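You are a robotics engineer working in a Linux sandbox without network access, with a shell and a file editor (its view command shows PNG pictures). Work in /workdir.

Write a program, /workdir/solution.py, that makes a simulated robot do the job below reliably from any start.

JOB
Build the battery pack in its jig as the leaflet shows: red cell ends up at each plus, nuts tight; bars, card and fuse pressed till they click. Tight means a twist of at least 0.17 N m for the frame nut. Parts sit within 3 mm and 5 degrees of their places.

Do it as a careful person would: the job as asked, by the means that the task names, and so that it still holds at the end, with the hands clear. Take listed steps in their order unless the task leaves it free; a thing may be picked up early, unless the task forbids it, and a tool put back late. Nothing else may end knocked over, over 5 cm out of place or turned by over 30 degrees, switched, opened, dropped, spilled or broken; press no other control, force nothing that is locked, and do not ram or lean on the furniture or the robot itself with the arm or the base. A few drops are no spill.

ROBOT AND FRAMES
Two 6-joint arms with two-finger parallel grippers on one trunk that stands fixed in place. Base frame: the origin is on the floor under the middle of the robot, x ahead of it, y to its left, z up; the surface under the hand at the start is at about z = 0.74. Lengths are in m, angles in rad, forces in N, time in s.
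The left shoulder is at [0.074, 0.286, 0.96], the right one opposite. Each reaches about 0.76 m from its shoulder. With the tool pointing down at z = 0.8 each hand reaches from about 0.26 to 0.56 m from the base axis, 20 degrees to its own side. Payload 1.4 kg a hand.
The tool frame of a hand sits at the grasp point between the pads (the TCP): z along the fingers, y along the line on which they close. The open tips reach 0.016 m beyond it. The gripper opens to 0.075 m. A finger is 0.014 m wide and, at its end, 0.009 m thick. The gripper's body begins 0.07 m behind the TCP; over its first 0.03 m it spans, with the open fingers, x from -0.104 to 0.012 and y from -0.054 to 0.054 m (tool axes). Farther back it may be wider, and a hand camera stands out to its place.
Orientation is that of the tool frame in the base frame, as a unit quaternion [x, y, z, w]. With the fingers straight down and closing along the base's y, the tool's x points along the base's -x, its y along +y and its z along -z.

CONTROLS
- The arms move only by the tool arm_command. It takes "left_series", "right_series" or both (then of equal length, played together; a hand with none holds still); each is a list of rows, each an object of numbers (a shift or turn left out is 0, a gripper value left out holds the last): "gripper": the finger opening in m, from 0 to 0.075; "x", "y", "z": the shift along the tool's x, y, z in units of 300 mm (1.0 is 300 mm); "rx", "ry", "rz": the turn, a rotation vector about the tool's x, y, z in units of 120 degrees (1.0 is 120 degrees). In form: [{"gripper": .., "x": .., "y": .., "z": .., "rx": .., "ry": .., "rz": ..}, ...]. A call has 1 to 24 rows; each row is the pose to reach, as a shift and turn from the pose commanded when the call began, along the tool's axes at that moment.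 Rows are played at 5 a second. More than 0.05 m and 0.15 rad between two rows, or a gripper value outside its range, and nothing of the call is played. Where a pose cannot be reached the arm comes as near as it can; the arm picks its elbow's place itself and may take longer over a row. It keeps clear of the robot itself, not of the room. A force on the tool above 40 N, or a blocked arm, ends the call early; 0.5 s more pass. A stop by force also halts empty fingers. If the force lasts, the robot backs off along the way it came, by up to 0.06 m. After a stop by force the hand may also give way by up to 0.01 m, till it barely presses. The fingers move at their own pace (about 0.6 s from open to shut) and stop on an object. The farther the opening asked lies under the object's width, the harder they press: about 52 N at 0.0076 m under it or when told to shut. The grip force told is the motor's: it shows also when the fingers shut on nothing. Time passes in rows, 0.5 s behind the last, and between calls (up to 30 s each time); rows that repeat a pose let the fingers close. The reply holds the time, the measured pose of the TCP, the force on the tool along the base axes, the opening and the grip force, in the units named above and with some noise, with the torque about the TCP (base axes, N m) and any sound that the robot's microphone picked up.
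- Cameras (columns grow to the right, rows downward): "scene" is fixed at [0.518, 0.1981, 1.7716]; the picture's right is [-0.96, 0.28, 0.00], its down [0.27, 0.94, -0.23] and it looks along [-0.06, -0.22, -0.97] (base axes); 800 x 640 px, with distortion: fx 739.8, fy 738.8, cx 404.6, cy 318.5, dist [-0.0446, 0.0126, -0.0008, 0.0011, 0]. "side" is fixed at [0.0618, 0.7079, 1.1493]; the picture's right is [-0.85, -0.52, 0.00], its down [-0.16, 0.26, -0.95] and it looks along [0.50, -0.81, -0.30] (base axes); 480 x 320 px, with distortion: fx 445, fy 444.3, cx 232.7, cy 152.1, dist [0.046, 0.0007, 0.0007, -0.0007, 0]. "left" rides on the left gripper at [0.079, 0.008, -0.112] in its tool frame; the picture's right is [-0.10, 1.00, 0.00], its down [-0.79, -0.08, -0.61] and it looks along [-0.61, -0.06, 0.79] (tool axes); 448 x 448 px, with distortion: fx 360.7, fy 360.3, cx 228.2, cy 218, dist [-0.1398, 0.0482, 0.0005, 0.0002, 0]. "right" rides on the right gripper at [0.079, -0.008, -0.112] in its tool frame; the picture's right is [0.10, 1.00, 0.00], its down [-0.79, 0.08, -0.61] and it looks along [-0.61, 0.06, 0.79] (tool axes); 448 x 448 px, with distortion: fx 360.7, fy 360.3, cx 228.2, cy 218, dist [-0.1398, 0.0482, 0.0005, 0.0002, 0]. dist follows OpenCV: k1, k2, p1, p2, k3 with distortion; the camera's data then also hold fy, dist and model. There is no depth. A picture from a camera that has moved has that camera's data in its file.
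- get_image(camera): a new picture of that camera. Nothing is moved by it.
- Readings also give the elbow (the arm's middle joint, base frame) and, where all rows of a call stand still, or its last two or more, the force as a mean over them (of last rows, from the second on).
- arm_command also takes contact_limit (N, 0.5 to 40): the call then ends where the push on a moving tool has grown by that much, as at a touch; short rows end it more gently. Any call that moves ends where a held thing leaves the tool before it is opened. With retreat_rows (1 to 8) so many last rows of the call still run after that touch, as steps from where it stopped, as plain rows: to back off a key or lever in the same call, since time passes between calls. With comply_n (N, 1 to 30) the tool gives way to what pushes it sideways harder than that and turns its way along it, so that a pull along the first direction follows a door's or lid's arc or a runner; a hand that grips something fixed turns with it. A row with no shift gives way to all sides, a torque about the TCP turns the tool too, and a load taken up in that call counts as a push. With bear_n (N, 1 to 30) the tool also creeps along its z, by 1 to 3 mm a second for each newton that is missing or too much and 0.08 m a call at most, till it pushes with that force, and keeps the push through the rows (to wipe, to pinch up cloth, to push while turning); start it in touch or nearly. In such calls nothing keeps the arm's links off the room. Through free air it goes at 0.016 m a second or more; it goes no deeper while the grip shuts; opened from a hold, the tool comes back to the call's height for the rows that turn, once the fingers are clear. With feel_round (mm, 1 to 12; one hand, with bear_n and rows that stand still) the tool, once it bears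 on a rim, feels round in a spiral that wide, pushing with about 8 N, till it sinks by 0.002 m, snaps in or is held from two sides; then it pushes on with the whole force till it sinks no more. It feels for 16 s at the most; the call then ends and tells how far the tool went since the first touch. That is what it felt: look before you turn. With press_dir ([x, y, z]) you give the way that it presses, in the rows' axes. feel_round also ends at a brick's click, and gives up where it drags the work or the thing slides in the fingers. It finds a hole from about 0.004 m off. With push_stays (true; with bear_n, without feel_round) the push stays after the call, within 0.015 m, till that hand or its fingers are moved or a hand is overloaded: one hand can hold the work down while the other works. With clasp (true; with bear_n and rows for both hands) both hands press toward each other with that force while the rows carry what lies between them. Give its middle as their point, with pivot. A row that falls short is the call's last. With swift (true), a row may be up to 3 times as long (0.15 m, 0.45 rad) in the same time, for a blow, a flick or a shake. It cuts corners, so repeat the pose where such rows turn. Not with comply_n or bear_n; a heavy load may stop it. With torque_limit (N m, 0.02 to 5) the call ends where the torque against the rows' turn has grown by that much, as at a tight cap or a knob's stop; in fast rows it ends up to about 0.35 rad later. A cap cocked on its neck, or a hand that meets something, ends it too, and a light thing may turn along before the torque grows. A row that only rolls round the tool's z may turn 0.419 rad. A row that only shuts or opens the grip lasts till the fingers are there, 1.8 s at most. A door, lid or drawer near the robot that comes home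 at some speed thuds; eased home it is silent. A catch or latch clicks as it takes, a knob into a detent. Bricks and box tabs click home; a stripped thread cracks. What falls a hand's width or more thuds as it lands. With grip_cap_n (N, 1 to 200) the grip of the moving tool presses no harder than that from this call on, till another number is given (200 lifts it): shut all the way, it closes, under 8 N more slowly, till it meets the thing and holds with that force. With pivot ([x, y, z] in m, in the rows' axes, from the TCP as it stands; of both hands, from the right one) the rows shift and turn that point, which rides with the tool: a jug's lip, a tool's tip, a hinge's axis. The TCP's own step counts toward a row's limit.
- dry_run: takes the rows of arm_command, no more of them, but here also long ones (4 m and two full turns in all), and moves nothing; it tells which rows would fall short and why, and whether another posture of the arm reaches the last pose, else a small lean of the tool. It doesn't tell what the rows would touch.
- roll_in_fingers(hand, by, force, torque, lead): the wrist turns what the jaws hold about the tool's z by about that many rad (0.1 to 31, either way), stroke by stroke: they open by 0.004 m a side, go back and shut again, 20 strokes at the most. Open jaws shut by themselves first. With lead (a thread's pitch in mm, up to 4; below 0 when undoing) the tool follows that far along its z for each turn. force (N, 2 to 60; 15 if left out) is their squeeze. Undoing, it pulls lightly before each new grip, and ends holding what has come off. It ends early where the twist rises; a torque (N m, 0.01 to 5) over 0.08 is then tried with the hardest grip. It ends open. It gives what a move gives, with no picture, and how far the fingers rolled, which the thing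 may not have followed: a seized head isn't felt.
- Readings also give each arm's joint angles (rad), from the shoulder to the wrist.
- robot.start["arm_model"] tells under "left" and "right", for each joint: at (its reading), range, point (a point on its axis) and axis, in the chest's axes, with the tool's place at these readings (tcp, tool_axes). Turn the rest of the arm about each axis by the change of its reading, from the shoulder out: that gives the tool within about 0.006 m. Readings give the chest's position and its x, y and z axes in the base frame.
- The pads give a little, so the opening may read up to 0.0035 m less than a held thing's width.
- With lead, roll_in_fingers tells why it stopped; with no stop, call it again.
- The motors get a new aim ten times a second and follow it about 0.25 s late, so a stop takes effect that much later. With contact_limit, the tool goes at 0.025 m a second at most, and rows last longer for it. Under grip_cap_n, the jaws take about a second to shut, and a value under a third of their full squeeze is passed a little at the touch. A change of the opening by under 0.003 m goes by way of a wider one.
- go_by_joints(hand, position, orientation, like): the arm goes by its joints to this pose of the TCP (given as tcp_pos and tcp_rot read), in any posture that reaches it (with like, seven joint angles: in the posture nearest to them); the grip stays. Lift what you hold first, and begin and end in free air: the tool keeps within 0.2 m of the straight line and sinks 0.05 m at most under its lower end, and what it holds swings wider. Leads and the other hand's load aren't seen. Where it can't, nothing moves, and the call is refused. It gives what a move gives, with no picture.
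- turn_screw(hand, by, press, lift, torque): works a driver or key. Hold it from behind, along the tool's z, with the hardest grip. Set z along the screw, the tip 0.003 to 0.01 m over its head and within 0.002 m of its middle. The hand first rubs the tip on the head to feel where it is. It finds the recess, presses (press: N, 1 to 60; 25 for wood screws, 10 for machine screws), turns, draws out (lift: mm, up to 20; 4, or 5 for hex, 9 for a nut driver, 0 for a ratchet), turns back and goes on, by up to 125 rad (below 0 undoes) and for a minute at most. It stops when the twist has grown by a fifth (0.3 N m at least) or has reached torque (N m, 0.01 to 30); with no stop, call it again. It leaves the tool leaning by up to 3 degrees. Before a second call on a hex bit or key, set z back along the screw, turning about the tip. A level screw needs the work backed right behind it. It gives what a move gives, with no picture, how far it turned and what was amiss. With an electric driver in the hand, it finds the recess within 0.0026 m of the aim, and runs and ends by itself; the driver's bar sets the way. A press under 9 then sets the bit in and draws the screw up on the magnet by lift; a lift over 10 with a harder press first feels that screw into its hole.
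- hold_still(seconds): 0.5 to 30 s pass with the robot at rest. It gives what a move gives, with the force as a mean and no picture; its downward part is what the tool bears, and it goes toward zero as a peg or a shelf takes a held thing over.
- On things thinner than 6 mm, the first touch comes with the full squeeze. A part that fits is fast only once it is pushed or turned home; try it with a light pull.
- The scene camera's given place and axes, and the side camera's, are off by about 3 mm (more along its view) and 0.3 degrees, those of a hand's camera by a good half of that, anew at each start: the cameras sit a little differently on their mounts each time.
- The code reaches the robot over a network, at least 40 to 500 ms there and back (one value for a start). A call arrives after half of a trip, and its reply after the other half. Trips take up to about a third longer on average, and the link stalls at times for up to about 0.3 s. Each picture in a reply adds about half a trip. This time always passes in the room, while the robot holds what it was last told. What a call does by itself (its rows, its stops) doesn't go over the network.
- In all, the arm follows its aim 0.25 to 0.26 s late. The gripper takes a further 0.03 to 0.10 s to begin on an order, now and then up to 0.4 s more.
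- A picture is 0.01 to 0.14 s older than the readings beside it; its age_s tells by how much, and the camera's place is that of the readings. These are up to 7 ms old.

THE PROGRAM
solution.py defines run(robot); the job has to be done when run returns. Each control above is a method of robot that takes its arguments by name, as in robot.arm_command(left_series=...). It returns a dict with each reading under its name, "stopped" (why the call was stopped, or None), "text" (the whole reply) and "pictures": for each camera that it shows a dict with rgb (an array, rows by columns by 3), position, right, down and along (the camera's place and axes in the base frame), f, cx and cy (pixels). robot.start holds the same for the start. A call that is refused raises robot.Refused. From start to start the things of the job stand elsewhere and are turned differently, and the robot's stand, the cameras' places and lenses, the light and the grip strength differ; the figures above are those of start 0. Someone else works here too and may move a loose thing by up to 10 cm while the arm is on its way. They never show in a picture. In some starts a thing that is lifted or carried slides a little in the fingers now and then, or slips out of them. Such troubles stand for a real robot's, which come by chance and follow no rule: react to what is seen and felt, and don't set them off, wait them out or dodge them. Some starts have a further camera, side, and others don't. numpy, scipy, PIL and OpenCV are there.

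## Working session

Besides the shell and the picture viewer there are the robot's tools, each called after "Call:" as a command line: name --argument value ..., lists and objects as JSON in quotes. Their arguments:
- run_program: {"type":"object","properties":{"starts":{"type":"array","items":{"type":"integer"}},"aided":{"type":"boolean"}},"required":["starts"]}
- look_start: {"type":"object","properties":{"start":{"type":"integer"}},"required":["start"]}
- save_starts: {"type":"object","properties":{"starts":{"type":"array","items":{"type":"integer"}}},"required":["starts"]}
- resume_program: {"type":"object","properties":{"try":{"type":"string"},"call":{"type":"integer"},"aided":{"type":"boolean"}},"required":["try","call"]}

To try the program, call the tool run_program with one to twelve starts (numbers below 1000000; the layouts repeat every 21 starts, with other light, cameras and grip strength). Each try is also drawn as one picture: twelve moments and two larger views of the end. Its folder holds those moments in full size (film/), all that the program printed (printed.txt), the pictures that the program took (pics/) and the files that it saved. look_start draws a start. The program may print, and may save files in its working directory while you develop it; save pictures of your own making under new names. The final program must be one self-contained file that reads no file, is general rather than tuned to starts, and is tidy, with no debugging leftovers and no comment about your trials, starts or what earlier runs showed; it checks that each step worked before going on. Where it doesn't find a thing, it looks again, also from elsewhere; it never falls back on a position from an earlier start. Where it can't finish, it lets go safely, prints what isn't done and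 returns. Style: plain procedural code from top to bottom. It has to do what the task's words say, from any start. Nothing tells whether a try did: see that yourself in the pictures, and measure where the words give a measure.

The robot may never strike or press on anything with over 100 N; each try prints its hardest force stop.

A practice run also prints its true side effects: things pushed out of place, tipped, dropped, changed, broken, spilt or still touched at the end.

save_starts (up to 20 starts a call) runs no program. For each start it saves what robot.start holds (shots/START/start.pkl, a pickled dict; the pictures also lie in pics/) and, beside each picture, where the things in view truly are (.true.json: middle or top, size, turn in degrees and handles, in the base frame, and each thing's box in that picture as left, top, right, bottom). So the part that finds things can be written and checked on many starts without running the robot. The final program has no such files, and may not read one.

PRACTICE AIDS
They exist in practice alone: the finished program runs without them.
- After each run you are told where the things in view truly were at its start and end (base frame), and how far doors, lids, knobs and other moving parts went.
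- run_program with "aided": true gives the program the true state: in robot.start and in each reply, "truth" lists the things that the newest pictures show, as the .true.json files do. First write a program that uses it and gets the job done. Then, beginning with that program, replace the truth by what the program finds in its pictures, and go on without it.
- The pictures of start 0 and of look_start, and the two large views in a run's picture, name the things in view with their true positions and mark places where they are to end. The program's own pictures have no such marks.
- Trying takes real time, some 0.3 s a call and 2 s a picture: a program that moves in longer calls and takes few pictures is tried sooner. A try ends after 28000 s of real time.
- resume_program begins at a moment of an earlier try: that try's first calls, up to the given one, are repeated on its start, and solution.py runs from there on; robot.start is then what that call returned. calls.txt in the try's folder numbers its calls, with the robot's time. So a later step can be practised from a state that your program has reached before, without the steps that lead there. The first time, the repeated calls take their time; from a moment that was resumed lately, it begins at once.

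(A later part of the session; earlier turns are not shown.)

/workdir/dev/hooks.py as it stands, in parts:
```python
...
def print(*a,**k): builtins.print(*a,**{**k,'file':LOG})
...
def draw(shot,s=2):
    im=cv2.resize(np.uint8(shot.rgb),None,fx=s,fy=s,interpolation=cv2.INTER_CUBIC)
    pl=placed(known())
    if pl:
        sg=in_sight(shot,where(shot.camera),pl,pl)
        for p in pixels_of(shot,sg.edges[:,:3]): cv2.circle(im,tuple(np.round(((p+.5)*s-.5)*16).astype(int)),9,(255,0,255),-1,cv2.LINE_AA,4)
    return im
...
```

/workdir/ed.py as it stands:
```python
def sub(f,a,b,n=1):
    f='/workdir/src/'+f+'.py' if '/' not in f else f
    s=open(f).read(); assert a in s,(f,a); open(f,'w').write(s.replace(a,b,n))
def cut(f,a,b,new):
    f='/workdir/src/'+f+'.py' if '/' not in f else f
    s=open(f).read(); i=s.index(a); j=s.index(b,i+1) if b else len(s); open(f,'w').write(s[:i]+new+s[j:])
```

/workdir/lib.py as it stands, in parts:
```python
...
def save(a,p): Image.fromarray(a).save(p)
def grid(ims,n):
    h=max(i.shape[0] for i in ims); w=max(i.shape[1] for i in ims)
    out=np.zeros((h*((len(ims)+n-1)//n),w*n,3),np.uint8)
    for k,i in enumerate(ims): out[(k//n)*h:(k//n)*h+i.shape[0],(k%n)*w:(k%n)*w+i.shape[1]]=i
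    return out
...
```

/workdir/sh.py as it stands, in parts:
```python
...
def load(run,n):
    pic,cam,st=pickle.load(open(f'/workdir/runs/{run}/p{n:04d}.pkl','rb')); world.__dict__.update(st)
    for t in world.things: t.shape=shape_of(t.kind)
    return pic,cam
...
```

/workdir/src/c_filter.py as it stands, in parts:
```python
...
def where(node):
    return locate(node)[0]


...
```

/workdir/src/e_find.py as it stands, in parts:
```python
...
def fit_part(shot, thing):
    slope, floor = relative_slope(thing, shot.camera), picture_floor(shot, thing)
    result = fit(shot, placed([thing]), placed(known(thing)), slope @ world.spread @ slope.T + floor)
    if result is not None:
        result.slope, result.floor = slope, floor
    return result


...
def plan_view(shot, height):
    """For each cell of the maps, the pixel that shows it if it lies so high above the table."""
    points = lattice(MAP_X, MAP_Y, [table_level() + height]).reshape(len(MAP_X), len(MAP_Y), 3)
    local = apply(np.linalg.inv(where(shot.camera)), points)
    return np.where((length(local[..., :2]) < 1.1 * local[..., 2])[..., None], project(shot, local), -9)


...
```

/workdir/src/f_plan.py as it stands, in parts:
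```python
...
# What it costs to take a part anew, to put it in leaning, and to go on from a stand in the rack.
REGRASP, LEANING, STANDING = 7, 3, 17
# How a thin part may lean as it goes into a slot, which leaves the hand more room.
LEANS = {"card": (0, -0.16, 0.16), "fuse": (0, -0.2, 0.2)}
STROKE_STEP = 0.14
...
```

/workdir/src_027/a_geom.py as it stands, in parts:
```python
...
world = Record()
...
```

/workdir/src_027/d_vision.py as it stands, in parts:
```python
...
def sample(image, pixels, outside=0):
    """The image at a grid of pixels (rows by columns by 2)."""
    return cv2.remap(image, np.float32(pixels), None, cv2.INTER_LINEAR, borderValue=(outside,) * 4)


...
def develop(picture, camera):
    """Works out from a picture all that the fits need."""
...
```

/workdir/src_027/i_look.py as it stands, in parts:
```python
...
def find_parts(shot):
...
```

```bash
cd /workdir && cat dev/short.py; cat p8.py; cat p1.py; cat build.py; cat lg.sh ev.sh; ls runs | tail -30; ls v/*.pkl
```

```text
_hm=height_map
def height_map(things):
    extra=[]
    if world.seats[0].thing and any(t is world.seats[0].thing for t in things):
        for s in world.seats[9:15]:
            if not s.thing: extra.append(Record(kind='x',shape=shape_of(s.kind),parent=world.seats[0].thing,local=s.local,slot=slice(STATES-6,STATES)))
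    return _hm(list(things)+extra)
def probe():
    holder=first('holder'); room=room_around(holder); best=[]
    for y in POSTS:
        for yaw in range(-180,180,15):
            P=pointing_down(apply(where(holder),(ROW,y,88)),yaw*DEG,-20*DEG)
            tools=np.array([P@pose((-px,0,-pz)) for px,pz in ((-10,14),(-50,-30),(-95,-58))])
            for arm in world.arms:
                best.append(((crowding(tools,np.zeros(3),room)+strain(arm,tools)+strain(arm,raised(tools,40))).max(),y,P,arm))
    c,y,P,arm=min(best,key=lambda b:b[0]); print('PROBE',c,y,arm.name)
    if np.isinf(c): return
    for i,px in enumerate((1,-12,-22,-32,-42,-52,-62,-72,-82,-92)):
        pz=min(16,16+(px+10)/1.55)
        P=pose(apply(where(holder),(ROW,y,88))-P[:3,3])@P; T=P@pose((-px,0,-pz))
        if i==0: travel(arm,raised(T,30),0)
        servo(arm,raised(T,12),2); look(arm); servo(arm,raised(T,7),1)
        goal=reading_for(arm,raised(where(arm),-30)); r=play(arm,between(arm.read,goal,1.3),contact_limit=4)
        a=apply(np.linalg.inv(where(arm))@where(holder),(ROW,y,88)); loosen(holder,IN_PLAY); look(arm)
        say('PROBE',px,bool(r['stopped']),fmt(a),fmt(apply(np.linalg.inv(where(arm))@where(holder),(ROW,y,88))))
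        lift(arm,22)
_bd2=bear_down
def bear_down(arm,force,*a,**o):
    if arm.held and arm.held.kind=='card' and D.thumb: return
    _bd2(arm,force,*a,**o)
def run(robot):
    robot=Spy(robot); k=int(os.getcwd().split('start')[-1]); D.thumb=k%2
    try:
        set_up(robot); get_bearings()
        fill_seat(world.seats[0])
        if k in (42,47): probe()
        for seat in world.seats[-2:]:
            for _ in range(5):
                try:
                    if not seat.thing: advance(seat)
                except Trouble as e: print('TROUBLE',e); clear_hands()
            say('SEAT',seat.kind,bool(seat.thing))
        [park(a) for a in world.arms]; look_from_above()
    except Exception: traceback.print_exc(file=__import__('sys').stdout)
from lib import *
pit=lambda M:round(np.arctan2(-M[2,0],-M[2,2])/DEG)
yaw=lambda M:round(np.arctan2(M[0,1],M[1,1])/-DEG)
for k in map(int,sys.argv[1:]):
    world.__dict__.update(pickle.load(open(f'v/w{k}.pkl','rb'))); world.seats=leaflet_steps()
    for a in world.arms: a.failures=[]
    done=[]
    for s in world.seats:
        t=[t for t in known(*done) if t.kind==s.kind][0]
        if s.kind in LEANS:
            t.grips,room=grips_of(t.kind),room_around(t)
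            if s.kind=='fuse': settle(t,first('card rack'),stands_for(t)[0].local,np.zeros(6))
            for name,st in [('start',station(t,where(t),room))]+[(l,station_at(t,spot_on(first('holder'),s.local,s.depth,s.rest,l),room)) for l in (-.16,-.2,-.24,-.28)]:
                c0=st.costs.copy(); check_room(t,st,room); d={}
                for a,tu,g in zip(*np.nonzero(np.isfinite(c0))):
                    M=st.place@symmetries(t.kind)[tu]@t.grips.tools[g]
                    if t.grips.widths[g]<10 and pit(M) in (0,10,20,40): d.setdefault(('LR'[a],yaw(M),round(apply(t.grips.tools[g],PADS)[2])),[]).append(f'p{pit(M)}:{c0[a,tu,g]:.1f}+{st.costs[a,tu,g]-c0[a,tu,g]:.1f}')
                print(k,s.kind,name,d)
        done.append(t); settle(t,first(s.base),s.local,np.zeros(6))
from lib import *
pit=lambda M:round(np.arctan2(-M[2,0],-M[2,2])/DEG)
yaw=lambda M:round(np.arctan2(M[0,1],M[1,1])/-DEG)
only=os.environ.get('ONLY')
for k in map(int,sys.argv[1:]):
    world.__dict__.update(pickle.load(open(f'v/w{k}.pkl','rb'))); world.seats=leaflet_steps()
    for a in world.arms: a.failures=[]
    done=[]; out=[]; t0=time.time()
    for s in world.seats:
        c=[t for t in known(*done) if t.kind==s.kind]
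        if not c: out.append(s.kind+' MISSING'); continue
        t=c[0]
        for n in range(7 if not only or s.kind in only else 0):
            p=choose_leg(c,s)
            if p:
                t=p.thing; H=where(p.spot.base)@p.spot.held@p.grip
                if p.cost>6 or p.spot.short or only: out.append(f"{s.kind} {''.join('LR'[l[1]] for l in p.legs)} {p.cost:.0f} w{p.width:.0f} p{pit(where(t)@p.grip)}/{pit(H)} y{yaw(H)} {p.spot.base.kind[:6]}{' lean%.0f'%(offset(p.spot.local,p.spot.held)[4]*57) if p.spot.short else ''}")
                settle(t,p.spot.base,p.spot.local,np.zeros(6))
                if p.spot.base.kind==s.base:
                    if p.spot.short:
                        try: a,tool=plan_press(t); M=where(t)@tool; out.append(f'thumb {a.name} p{pit(M)} y{yaw(M)}')
                        except Trouble as e: out.append(str(e))
                    break
                continue
            try: arm,tool,shift=plan_drag(t)
            except Trouble as e: out.append(str(e)); break
            M=where(t)@tool; out.append(f'DRAG {s.kind} {where(t)[:2,3].round()} a{np.arctan2(where(t)[1,1],where(t)[0,1])/DEG:.0f} {arm.name} {shift[:2].round()} p{pit(M)} y{yaw(M)}'); t.local=pose(shift)@t.local
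        done.append(t); settle(t,first(s.base),s.local,np.zeros(6))
    print(k,where(first('jig'))[:2,3].round(),f'{time.time()-t0:.0f}s',' | '.join(out),flush=True)
import sys,glob,os
parts=['a_geom','col']+sorted(os.path.basename(p)[:-3] for p in glob.glob('/workdir/src/[b-y]_*.py'))
text=''.join(open(f'/workdir/src/{p}.py').read() for p in parts if os.path.exists(f'/workdir/src/{p}.py'))
for extra in sys.argv[1:]: text+='\n\n'+open(extra).read()
open('/workdir/solution.py','w').write(text.rstrip()+'\n')
print(len(text.splitlines()),'lines')
#!/bin/bash
# lg.sh run [from] [to]
f=/workdir/runs/$1/log.txt; [ -f $f ] || f=/workdir/runs/$1/printed.txt
sed -e "s/; the commanded pose now lies on the row's line, as far along as the tool got//g; s/the force on the tool changed by as much as was asked/TOUCH/g; s/'grip_cap_n'/cap/; s/'torque_limit'/tl/; s/ {'contact_limit': 5}//; s/; the commanded pose is now the measured one//g; s/, 'press_dir': \[[^]]*\]//; s/stopped in row [0-9]* ([a-z]* hand): //g; s/stops so far: [0-9]*, the hardest at [0-9]* N//; s/np.float64//g; s/ (the readings are from after the stop)//g; s/it sank and bears again, or is held from two sides/SANK/g; s/the [a-z]* tool went since the first touch://; s/the force on the tool passed its limit at/FORCE/g; s/ arm_ / /; s/-0\.0\b/0/g; s/ 0\.0\b/ 0/g" $f | awk -v a=${2:-0} -v b=${3:-99999} '{ if ($1 ~ /^[0-9]+$/) n=$1+0; if (n>=a && n<=b) print }' | cut -c1-${W:-260}
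#!/bin/bash
# key events
/workdir/lg.sh $1 $2 $3 | grep -v "^  [0-9]* \(look\|dry\)\|^   search\|CHECKP\|^PROBE" | awk '!/^  [0-9]+ t/ || /bear_n|heard|FORCE|roll|blocked|reach/' | sed "s/ n[0-9]* d\[[^]]*\]//; s/{'contact_limit': 5}//; s/^ *//" | cut -c1-${W:-150} | uniq
020_start42
020_start44
020_start45
020_start47
020_start49
020_start52
021_start50
021_start56
022_start63
022_start66
022_start67
022_start70
022_start71
022_start80
023_start67
023_start85
023_start86
024_start106
024_start107
024_start109
024_start112
024_start113
024_start114
024_start117
024_start120
024_start122
024_start124
025_start8
026_start8
027_start8
v/ba.pkl
v/ba2.pkl
v/bbC.pkl
v/bbD.pkl
v/cs1.pkl
v/cs2.pkl
v/cs3.pkl
v/dry.pkl
v/w0.pkl
v/w1.pkl
v/w10.pkl
v/w11.pkl
v/w12.pkl
v/w13.pkl
v/w14.pkl
v/w15.pkl
v/w16.pkl
v/w17.pkl
v/w18.pkl
v/w19.pkl
v/w2.pkl
v/w3.pkl
v/w4.pkl
v/w5.pkl
v/w6.pkl
v/w7.pkl
v/w8.pkl
v/w9.pkl
```

```bash
cd /workdir && export PYTHONPATH=. OMP_NUM_THREADS=1 && python - <<'E'
from ed import *
sub('f_plan','REGRASP, LEANING, STANDING = 7, 3, 17','REGRASP, LEANING, STANDING = 7, 7, 22')
sub('f_plan','LEANS = {"card": (0, -0.16, 0.16), "fuse": (0, -0.2, 0.2)}','LEANS = {"card": (0, -0.23, 0.23), "fuse": (0, -0.28, 0.28)}')
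E
python build.py; cat lib.py | head -30; (ONLY="card fuse" timeout 500 python p1.py 8 14 4 0 1 > /tmp/a.txt 2>&1 &  ONLY="card fuse" timeout 500 python p1.py 2 3 5 6 7 9 10 > /tmp/b.txt 2>&1; wait); cat /tmp/a.txt /tmp/b.txt
```

```text
2035 lines
import pickle,time,sys,os,glob
def source(parts):
    return ''.join(open(f'/workdir/src/{p}.py').read() for p in parts)
PARTS=['a_geom','col']+sorted(os.path.basename(p)[:-3] for p in glob.glob('/workdir/src/[b-y]_*.py'))
for p in PARTS: exec(compile(open(f'/workdir/src/{p}.py').read(),p+'.py','exec'))
from PIL import Image
np.set_printoptions(linewidth=200,suppress=True,precision=2)
def save(a,p): Image.fromarray(a).save(p)
def grid(ims,n):
    h=max(i.shape[0] for i in ims); w=max(i.shape[1] for i in ims)
    out=np.zeros((h*((len(ims)+n-1)//n),w*n,3),np.uint8)
    for k,i in enumerate(ims): out[(k//n)*h:(k//n)*h+i.shape[0],(k%n)*w:(k%n)*w+i.shape[1]]=i
    return out
def getviews(run):
    L,s=pickle.load(open(f'/workdir/runs/{run}/log.pkl','rb')); V=[]
    for l in L:
        if 'pic' in l[2]:
            c=dict(l[2]['pic']); c['name']=l[1]['camera']; c['state']=l[2]['state']; V.append(c)
    return V,s
def logged(c):
    for a in world.arms:
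        note_pose(a,camera_pose(c)@np.linalg.inv(a.mount) if a.name==c['name'] else read_pose(c['state'],a.name)); a.gap=1000*c['state'][a.name+'_finger_gap']
    return develop(c,world.scene if c['name']=='scene' else [a for a in world.arms if a.name==c['name']][0].camera)
def draw(shot,s=2,extra=()):
    im=cv2.resize(np.uint8(shot.rgb),None,fx=s,fy=s,interpolation=cv2.INTER_CUBIC)
    cs,_=cv2.findContours(cv2.resize(shot.mask,None,fx=s,fy=s),cv2.RETR_LIST,cv2.CHAIN_APPROX_NONE); cv2.drawContours(im,cs,-1,(0,255,255),1)
    pl=placed(known())+list(extra)
    if pl:
        sg=in_sight(shot,where(shot.camera),pl,pl)
        for p in pixels_of(shot,sg.edges[:,:3]): cv2.circle(im,tuple(np.round(((p+.5)*s-.5)*16).astype(int)),9,(255,0,255),-1,cv2.LINE_AA,4)
Traceback (most recent call last):
  File "/workdir/p1.py", line 1, in <module>
    from lib import *
  File "/workdir/lib.py", line 5, in <module>
    for p in PARTS: exec(compile(open(f'/workdir/src/{p}.py').read(),p+'.py','exec'))
                    ~~~~^^^^^^^^^^^^^^^^^^^^^^^^^^^^^^^^^^^^^^^^^^^^^^^^^^^^^^^^^^^^^
  File "a_geom.py", line 11, in <module>
    out=np.zeros((h*((len(ims)+n-1)//n),w*n,3),np.uint8)
    ^^^^^^
ModuleNotFoundError: No module named 'cv2'
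Traceback (most recent call last):
  File "/workdir/p1.py", line 1, in <module>
    from lib import *
  File "/workdir/lib.py", line 5, in <module>
    for p in PARTS: exec(compile(open(f'/workdir/src/{p}.py').read(),p+'.py','exec'))
                    ~~~~^^^^^^^^^^^^^^^^^^^^^^^^^^^^^^^^^^^^^^^^^^^^^^^^^^^^^^^^^^^^^
  File "a_geom.py", line 11, in <module>
    out=np.zeros((h*((len(ims)+n-1)//n),w*n,3),np.uint8)
    ^^^^^^
ModuleNotFoundError: No module named 'cv2'
```

```bash
cd /workdir && echo $PYTHONPATH; export OMP_NUM_THREADS=1; (ONLY="card fuse" timeout 500 python p1.py 8 14 4 0 1 > /tmp/a.txt 2>&1 &  ONLY="card fuse" timeout 500 python p1.py 2 3 5 6 7 9 10 > /tmp/b.txt 2>&1; wait); cat /tmp/a.txt /tmp/b.txt
```

```text
8 [ 320. -134.] 5s card R 10 w6 p5/5 y90 holder lean-13 | thumb left p0 y-180 | fuse R 28 w29 p-20/54 y0 card r lean16 | fuse R 10 w8 p0/0 y90 holder lean16 | thumb left p0 y-180
14 [ 321. -120.] 8s card R 14 w6 p5/5 y91 holder lean-13 | thumb left p60 y-60 | fuse RR 38 w29 p0/0 y75 node | fuse R 27 w29 p-25/49 y0 card r lean16 | fuse R 10 w8 p10/10 y91 holder lean16 | thumb left p60 y-50
4 [367. -15.] 3s card R 10 w6 p6/5 y90 holder lean-13 | thumb left p-20 y-170 | fuse RL 19 w29 p40/40 y60 node | fuse L 8 w29 p-25/65 y0 holder
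0 [420. -64.] 2s card R 5 w60 p48/50 y0 holder | fuse R 14 w29 p0/74 y0 holder lean16 | thumb left p-20 y-170
1 [366.  25.] 3s card R 5 w60 p44/45 y0 holder | fuse RR 20 w29 p35/35 y-60 node | fuse R 8 w29 p-25/65 y0 holder
2 [384.  65.] 2s card R 9 w60 p44/45 y0 holder | fuse R 10 w29 p50/-40 y-180 holder
3 [374. -49.] 3s card R 9 w60 p58/60 y0 holder | fuse RL 24 w29 p45/45 y30 node | fuse L 9 w29 p50/-40 y-180 holder
5 [384. -83.] 3s card R 8 w60 p44/45 y0 holder | fuse R 16 w29 p-10/64 y0 holder lean16 | thumb left p-20 y-170
6 [ 365. -108.] 6s card R 8 w60 p44/45 y0 holder | fuse RR 27 w29 p0/0 y-60 node | fuse R 13 w29 p-25/65 y0 holder
7 [358. -38.] 7s card R 6 w60 p43/45 y0 holder | DRAG fuse [ 408. -136.] a106 right [   0. -108.] p10 y0 | fuse RR 18 w29 p15/15 y75 node | fuse R 9 w29 p-25/65 y0 holder
9 [375.  52.] 3s card R 6 w60 p59/60 y0 holder | fuse RR 20 w29 p20/20 y90 node | fuse R 10 w29 p-25/65 y0 holder
10 [367. -26.] 6s card R 10 w60 p43/45 y0 holder | fuse RL 22 w29 p30/30 y60 node | fuse L 11 w29 p-25/65 y0 holder
```

```bash
cd /workdir && ls shots | tr '\n' ' '; ls shots/7 shots/7/pics 2>/dev/null; ls runs/024_start112 | head -20; cat sh.py; cat t2.py
```

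```text
0 1 10 11 12 13 14 15 16 17 18 19 2 3 4 5 6 7 8 9 shots/7:
pics
start.pkl

shots/7/pics:
000_left.json
000_left.png
000_right.json
000_right.png
000_scene.json
000_scene.png
000_side.json
000_side.png
calls.txt
film
film.png
log.txt
p0003.pkl
p0005.pkl
p0007.pkl
p0009.pkl
p0012.pkl
p0014.pkl
p0016.pkl
p0017.pkl
p0020.pkl
p0022.pkl
p0030.pkl
p0032.pkl
p0047.pkl
p0050.pkl
p0051.pkl
p0054.pkl
# usage: sh.py run n1 n2 ... : replays the looks and draws overlays (prefix r: raw)
from lib import *
def load(run,n):
    pic,cam,st=pickle.load(open(f'/workdir/runs/{run}/p{n:04d}.pkl','rb')); world.__dict__.update(st)
    for t in world.things: t.shape=shape_of(t.kind)
    return pic,cam
def relook(run,n):
    pic,cam=load(run,n)
    class Rb:
        def get_image(s,camera): return {'pictures':{camera:pic}}
    world.robot=Rb()
    return look(cam.parent) if cam.parent else develop(pic,cam)
if __name__=='__main__':
    ims=[]
    for a in sys.argv[2:]:
        shot=relook(sys.argv[1],int(a.lstrip('r'))); s=2 if shot.camera.parent else 1
        im=cv2.resize(np.uint8(shot.rgb),None,fx=s,fy=s,interpolation=cv2.INTER_CUBIC) if a[0]=='r' else draw(shot,s)
        if len(sys.argv)>6: im=cv2.resize(im,None,fx=.7,fy=.7,interpolation=cv2.INTER_AREA)
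        cv2.putText(im,a,(5,25),0,.8,(255,255,0),2); ims.append(im)
    save(grid(ims,2 if len(ims)<5 else 3),'/workdir/v/a.png')
from lib import *
import lib
for k in map(int,sys.argv[2:]):
    V,s=logrun(k)
    class Rb:
        start=s
    lib.sweep=lambda *a:None
    lib.look_from_above=lambda:logged(V[0])
    t=time.time(); set_up(Rb()); shot=logged(V[0]); out=[]
    for th in world.things[3:]:
        r=fit_part(shot,th) if th.found else None
        if not th.found: out.append(th.kind+' MISSING')
        elif r.quality<1.2: out.append(f"{th.kind[:6]} {r.support:.2f}/{r.colour:.2f}")
    print(k,f'{time.time()-t:.0f}s',' '.join(out),flush=True)
    o=np.uint8(sample(draw(shot,1),plan_view(shot,0))); o[world.strangers>0,1]//=2; o[world.top==0]//=2; o[world.leaflets>0,2]=255
    save(o[::-1,::-1][50:380,100:].copy(),f'v/det{k}.png')
    out=[]
    for c in V[1:]:
        shot=logged(c); a=shot.camera.parent
        if a.gap>25: calibrate_camera(shot,a)
        align(shot)
        for th in known():
            follow(shot,th)
            if th.seen is False: out.append(f'{th.kind}!{th.result.support:.2f}/{th.result.colour:.2f}')
        for th in world.things:
            if not th.found:
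                th.seen=None; search_all(shot,[th],None,[1.05])
                if th.found: out.append(f'FOUND {th.kind} {th.result.support:.2f}/{th.result.colour:.2f} on {th.parent.kind}')
    print('    ',' '.join(out),'table',table_level().round(1),'astray',[t.kind for t in astray(logged(V[0]))],flush=True)
    [t.__dict__.pop("result",None) for t in world.things]; world.last=world.robot=None
    pickle.dump(world.__dict__,open(f'v/w{k}.pkl','wb'))
```

```bash
cd /workdir && export OMP_NUM_THREADS=1; python - <<'E'
from lib import *
ims=[np.array(Image.open(f'v/det{k}.png')) for k in (7,17,0,6)]
print([i.shape for i in ims])
save(grid([cv2.resize(i,None,fx=1.5,fy=1.5) for i in ims],2),'v/a.png')
E
python sh.py 024_start112 r3 >/dev/null; cp v/a.png v/b.png; python - <<'E'
from lib import *
ims=[np.array(Image.open(f'v/det{k}.png')) for k in (7,17,0,6)]
save(grid([cv2.resize(i,None,fx=1.5,fy=1.5) for i in ims],2),'v/a.png')
E
ls runs/024_start112/p00*.pkl | head -3; grep -n -i "yellow" runs/024_start112/log.txt | grep -v look | head -20
```

```text
[(330, 550, 3), (330, 550, 3), (330, 550, 3), (330, 550, 3)]
runs/024_start112/p0003.pkl
runs/024_start112/p0005.pkl
runs/024_start112/p0007.pkl
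852:the yellow bar cannot be reached
854:the yellow bar cannot be reached
856:the yellow bar cannot be reached
858:the yellow bar cannot be reached
860:the yellow bar cannot be reached
862:the yellow bar cannot be reached
864:the yellow bar cannot be reached
866:the yellow bar cannot be reached
868:the yellow bar cannot be reached
870:the yellow bar cannot be reached
872:the yellow bar cannot be reached
874:the yellow bar cannot be reached
876:the yellow bar cannot be reached
878:the yellow bar cannot be reached
880:the yellow bar cannot be reached
882:the yellow bar cannot be reached
884:the yellow bar cannot be reached
886:the yellow bar cannot be reached
```

View /workdir/v/a.png

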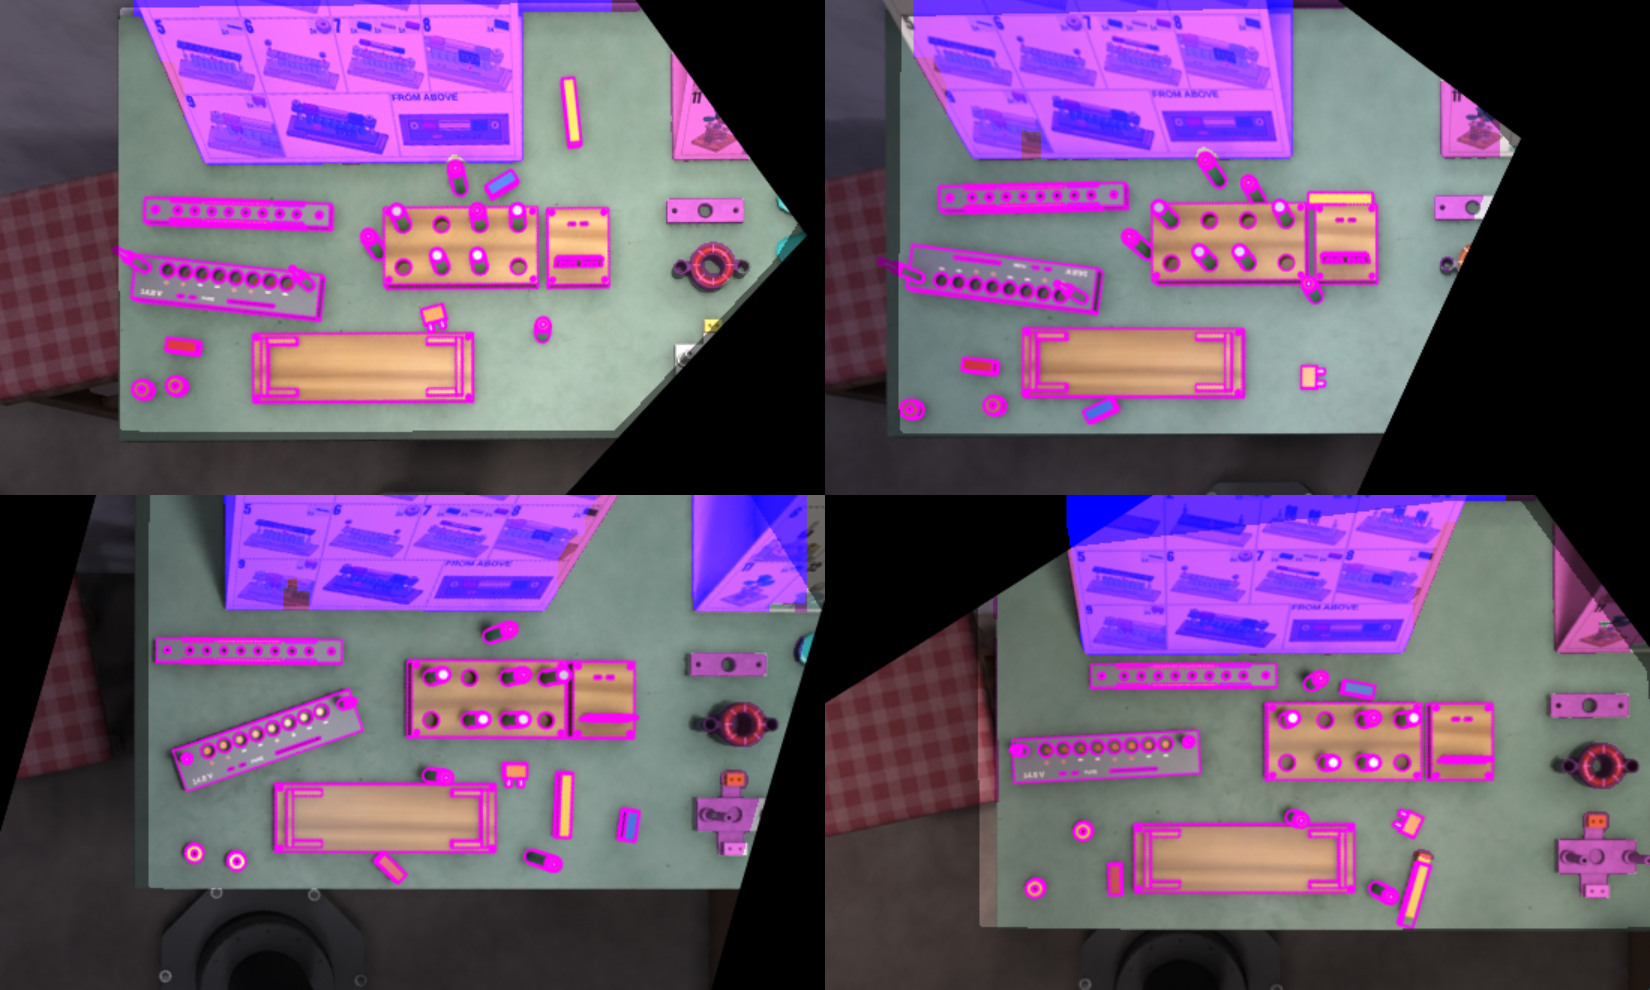

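View /workdir/v/b.png

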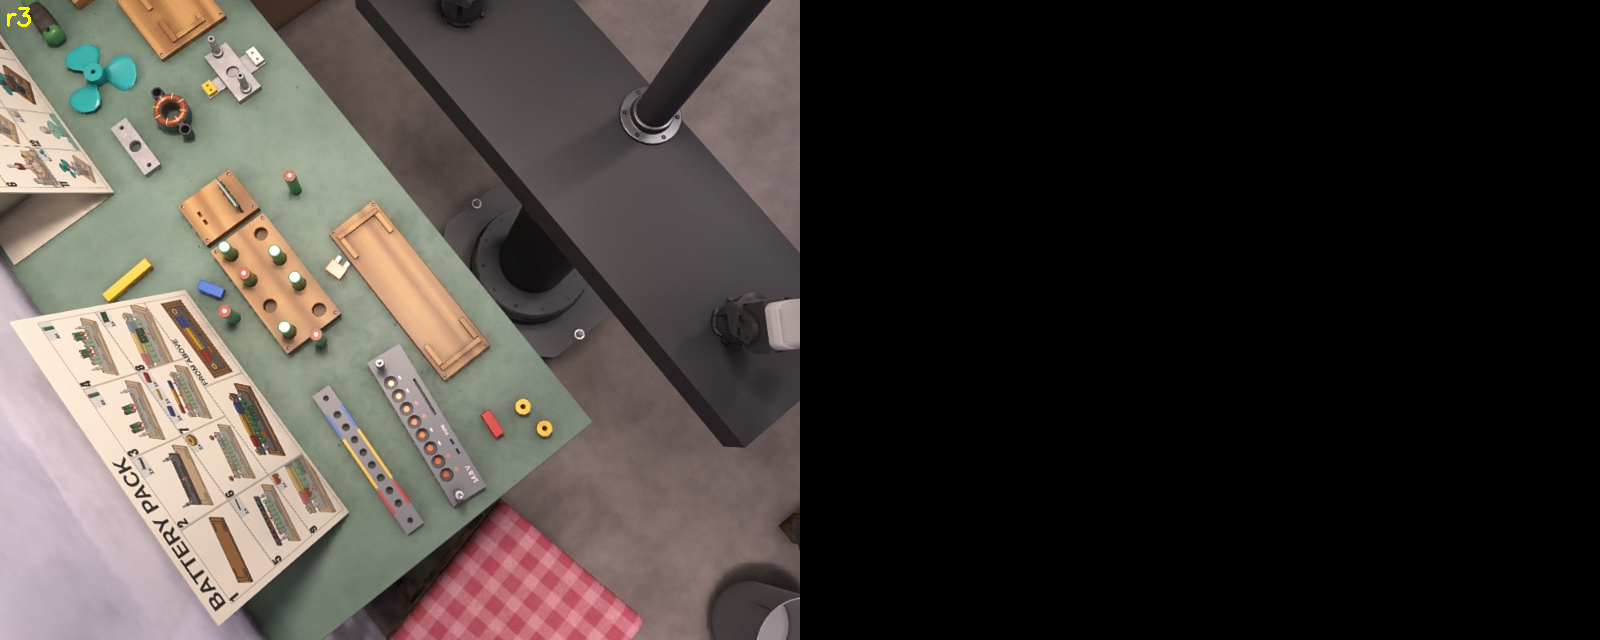

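```bash
cd /workdir && export OMP_NUM_THREADS=1; cat > t9.py <<'E'
from sh import *
run=sys.argv[1]
n=int(sorted(glob.glob(f'runs/{run}/p0*.pkl'))[0][-8:-4])
pic,cam=load(run,n)
shot=develop(pic,cam); t=time.time(); find_parts(shot); out=[]
for th in world.things:
    r=fit_part(shot,th) if th.found else None
    if not th.found: out.append(th.kind+' MISSING')
    elif r.quality<1.2: out.append(f"{th.kind[:6]} {r.support:.2f}/{r.colour:.2f} {where(th)[:3,3].round()}")
print(run,round(time.time()-t),out)
o=np.uint8(sample(draw(shot,1),plan_view(shot,0))); o[world.strangers>0,1]//=2; o[world.top==0]//=2; o[world.leaflets>0,2]=255
save(cv2.resize(o[::-1,::-1].copy(),None,fx=2,fy=2),'v/a.png')
E
python t9.py 024_start112; sed -n 1,12p runs/024_start112/log.txt | cut -c1-200;  sed -n 835,853p runs/024_start112/log.txt | cut -c1-200
```

```text
024_start112 49 ['yellow 0.84/0.29 [ 399. -586.  737.]', 'card 0.80/0.41 [ 500. -315.  741.]', 'plus c 0.69/0.80 [ 553. -187.  741.]', 'fuse 0.78/0.65 [ 419. -129.  741.]']
  1 t4 arm_ l n13 d[-108.3 391.1 -4.6] got[-109.6 393.4 -4.9] F[1.0 0.2 0.0] gap75.1  
  2 t7 arm_ r n8 d[-52.5 -47.9 -3.7] got[-53.2 -46.0 -3.9] F[-0.6 1.0 -0.2] gap75.0  
  4 t41 arm_ l n14 d[173.9 -408.0 -22.7] got[172.7 -412.2 -23.2] F[-3.1 1.2 -0.2] gap75.1  
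  5 look l hand [-5.1 -4.5 3.0 -1.0 -2.2 4.9] jig 0.75/0.65[-1.1 -0.2 -0.0 0.0 -0.0 -0.2] frame 0.91/0.90[-0.4 0.3 -0.0 -0.0 -0.0 0.1] red bar 0.84/0.96[1.7 -0.2 0.0 0.0 -0.0 0.4] fuse 0.82/0.50[-0.0 
  6 t45 arm_ l n10 d[56.5 -17.0 -58.2] got[57.0 -14.1 -58.4] F[-3.3 0.5 -0.2] gap75.1  
  7 look l hand [1.1 -0.4 -0.5 -0.2 -0.0 0.2] jig 0.79/0.41[-0.4 0.2 -0.0 -0.0 0.0 -0.0] minus cell 0.73/0.87[0.5 -0.1 0.0 -0.2 -0.4 -0.0] minus cell 0.67/0.73[0.4 0.1 -0.0 -0.2 -0.3 0.0]
  8 t51 arm_ l n19 d[-15.3 43.7 -19.1] got[-13.7 41.0 -18.9] F[-2.2 0.0 -0.7] gap75.1  
  9 look l hand [0.7 1.8 -1.0 -0.2 0.1 0.3] nut 0.80/0.90[0.4 -0.4 -0.0 0.0 0.0 -0.0] nut 0.90/0.90[0.3 -0.4 -0.0 -0.0 0.0 -0.0]
  10 t56 arm_ l n14 d[-208.1 385.0 103.1] got[-211.8 384.3 104.6] F[2.0 1.8 1.4] gap75.1  
  11 t60 arm_ r n13 d[172.6 372.9 -23.4] got[178.9 369.3 -22.6] F[-3.0 -2.3 -1.2] gap75.0  
  12 look r hand [-1.8 0.9 1.7 0.9 -2.3 0.1] cell rack 0.96/0.93[0.1 -0.5 -0.0 -0.0 -0.0 -0.0] plus cell 0.86/0.84[0.2 -0.4 0.0 -0.0 0.0 0.0] minus cell 0.77/0.77[0.0 -0.5 -0.0 -0.2 -0.0 -0.0] minus c
  13 t65 arm_ r n10 d[51.2 32.2 -61.1] got[48.9 31.3 -61.8] F[0.6 0.9 -0.5] gap75.0  
  674 t1318 arm_ r n2 d[-2.1 -1.2 0.1] got[-3.0 -1.1 -1.5] F[2.7 0.4 -0.5] gap14.4  
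  675 look r hand [0.6 1.8 0.1 -0.3 0.1 -0.0] blue bar 0.77/0.75[0.2 -0.6 -0.2 -0.1 -0.2 0.0] nut 0.63/0.63[-0.1 -0.4 0.1 -0.1 -0.0 -0.0]
  676 t1320 arm_ r n2 d[2.8 -0.2 -0.3] got[4.3 0.5 0.5] F[-0.5 -0.7 -0.9] gap14.4  
  677 t1321 arm_ r n2 d[-1.4 -0.8 -0.8] got[-1.3 -0.7 -1.2] F[2.2 0.1 0.1] gap14.4  
  678 t1323 arm_ r n6 d[-0.1 0.0 -6.9] got[0.8 0.7 -4.3] F[1.3 -0.3 0.8] gap14.4 {'contact_limit': 5} 
      lower blue bar [0.2 0.2 6.0] -> [1.1 1.0 1.8][0.3 -0.1 0.1]
  679 t1324 arm_ r n2 d[-0.0 0.0 -2.0] got[0.5 0.6 -2.2] F[-0.6 -0.9 2.6] gap14.4 {'contact_limit': 5} 
      lower blue bar [1.1 1.0 1.8] -> [1.6 1.6 -0.3][0.3 -0.2 0.2]
  680 look r hand [-0.5 1.5 -0.6 -0.0 -0.1 -0.1] blue bar 0.82/0.68[0.0 -0.1 -0.0 0.2 0.0 0.0] nut 0.77/0.67[-0.1 -0.4 0.2 -0.1 0.0 -0.0]
      in? True blue bar out 0.5 [0.0 1.7 0.3][0.3 -0.3 0.4]
  681 t1327 arm_ r n10 d[0.0 0.0 0.0] got[0.7 0.9 -1.2] F[-3.3 -0.5 0.0] gap14.4 {'bear_n': 20, 'press_dir': [0.6564542676948318, 0.025503637242994107, 0.7539345853007506], 'feel_round': 3} stopped in
      bear_down blue bar [0.0 1.7 0.3] -> [0.6 3.3 -0.7][1.3 -0.0 0.1]
  682 t1329 arm_ r n3 d[0.0 0.0 -0.0] got[0.1 -0.2 -0.1] F[0.6 -1.2 1.1] gap22.4  
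  683 t1330 arm_ r n3 d[0.1 0.0 25.1] got[-0.5 -0.5 22.6] F[0.0 -0.3 -1.8] gap22.4  
  684 look r hand [1.0 1.7 -0.4 -0.1 0.0 0.1] blue bar 0.91/0.75[0.5 -0.0 -0.7 0.6 1.4 -0.3]
      in? True blue bar out -1.0 [0.1 3.4 -1.5][0.7 -1.4 -0.3]
SEAT blue 44 real 2223
the yellow bar cannot be reached
CLEAR HANDS
```

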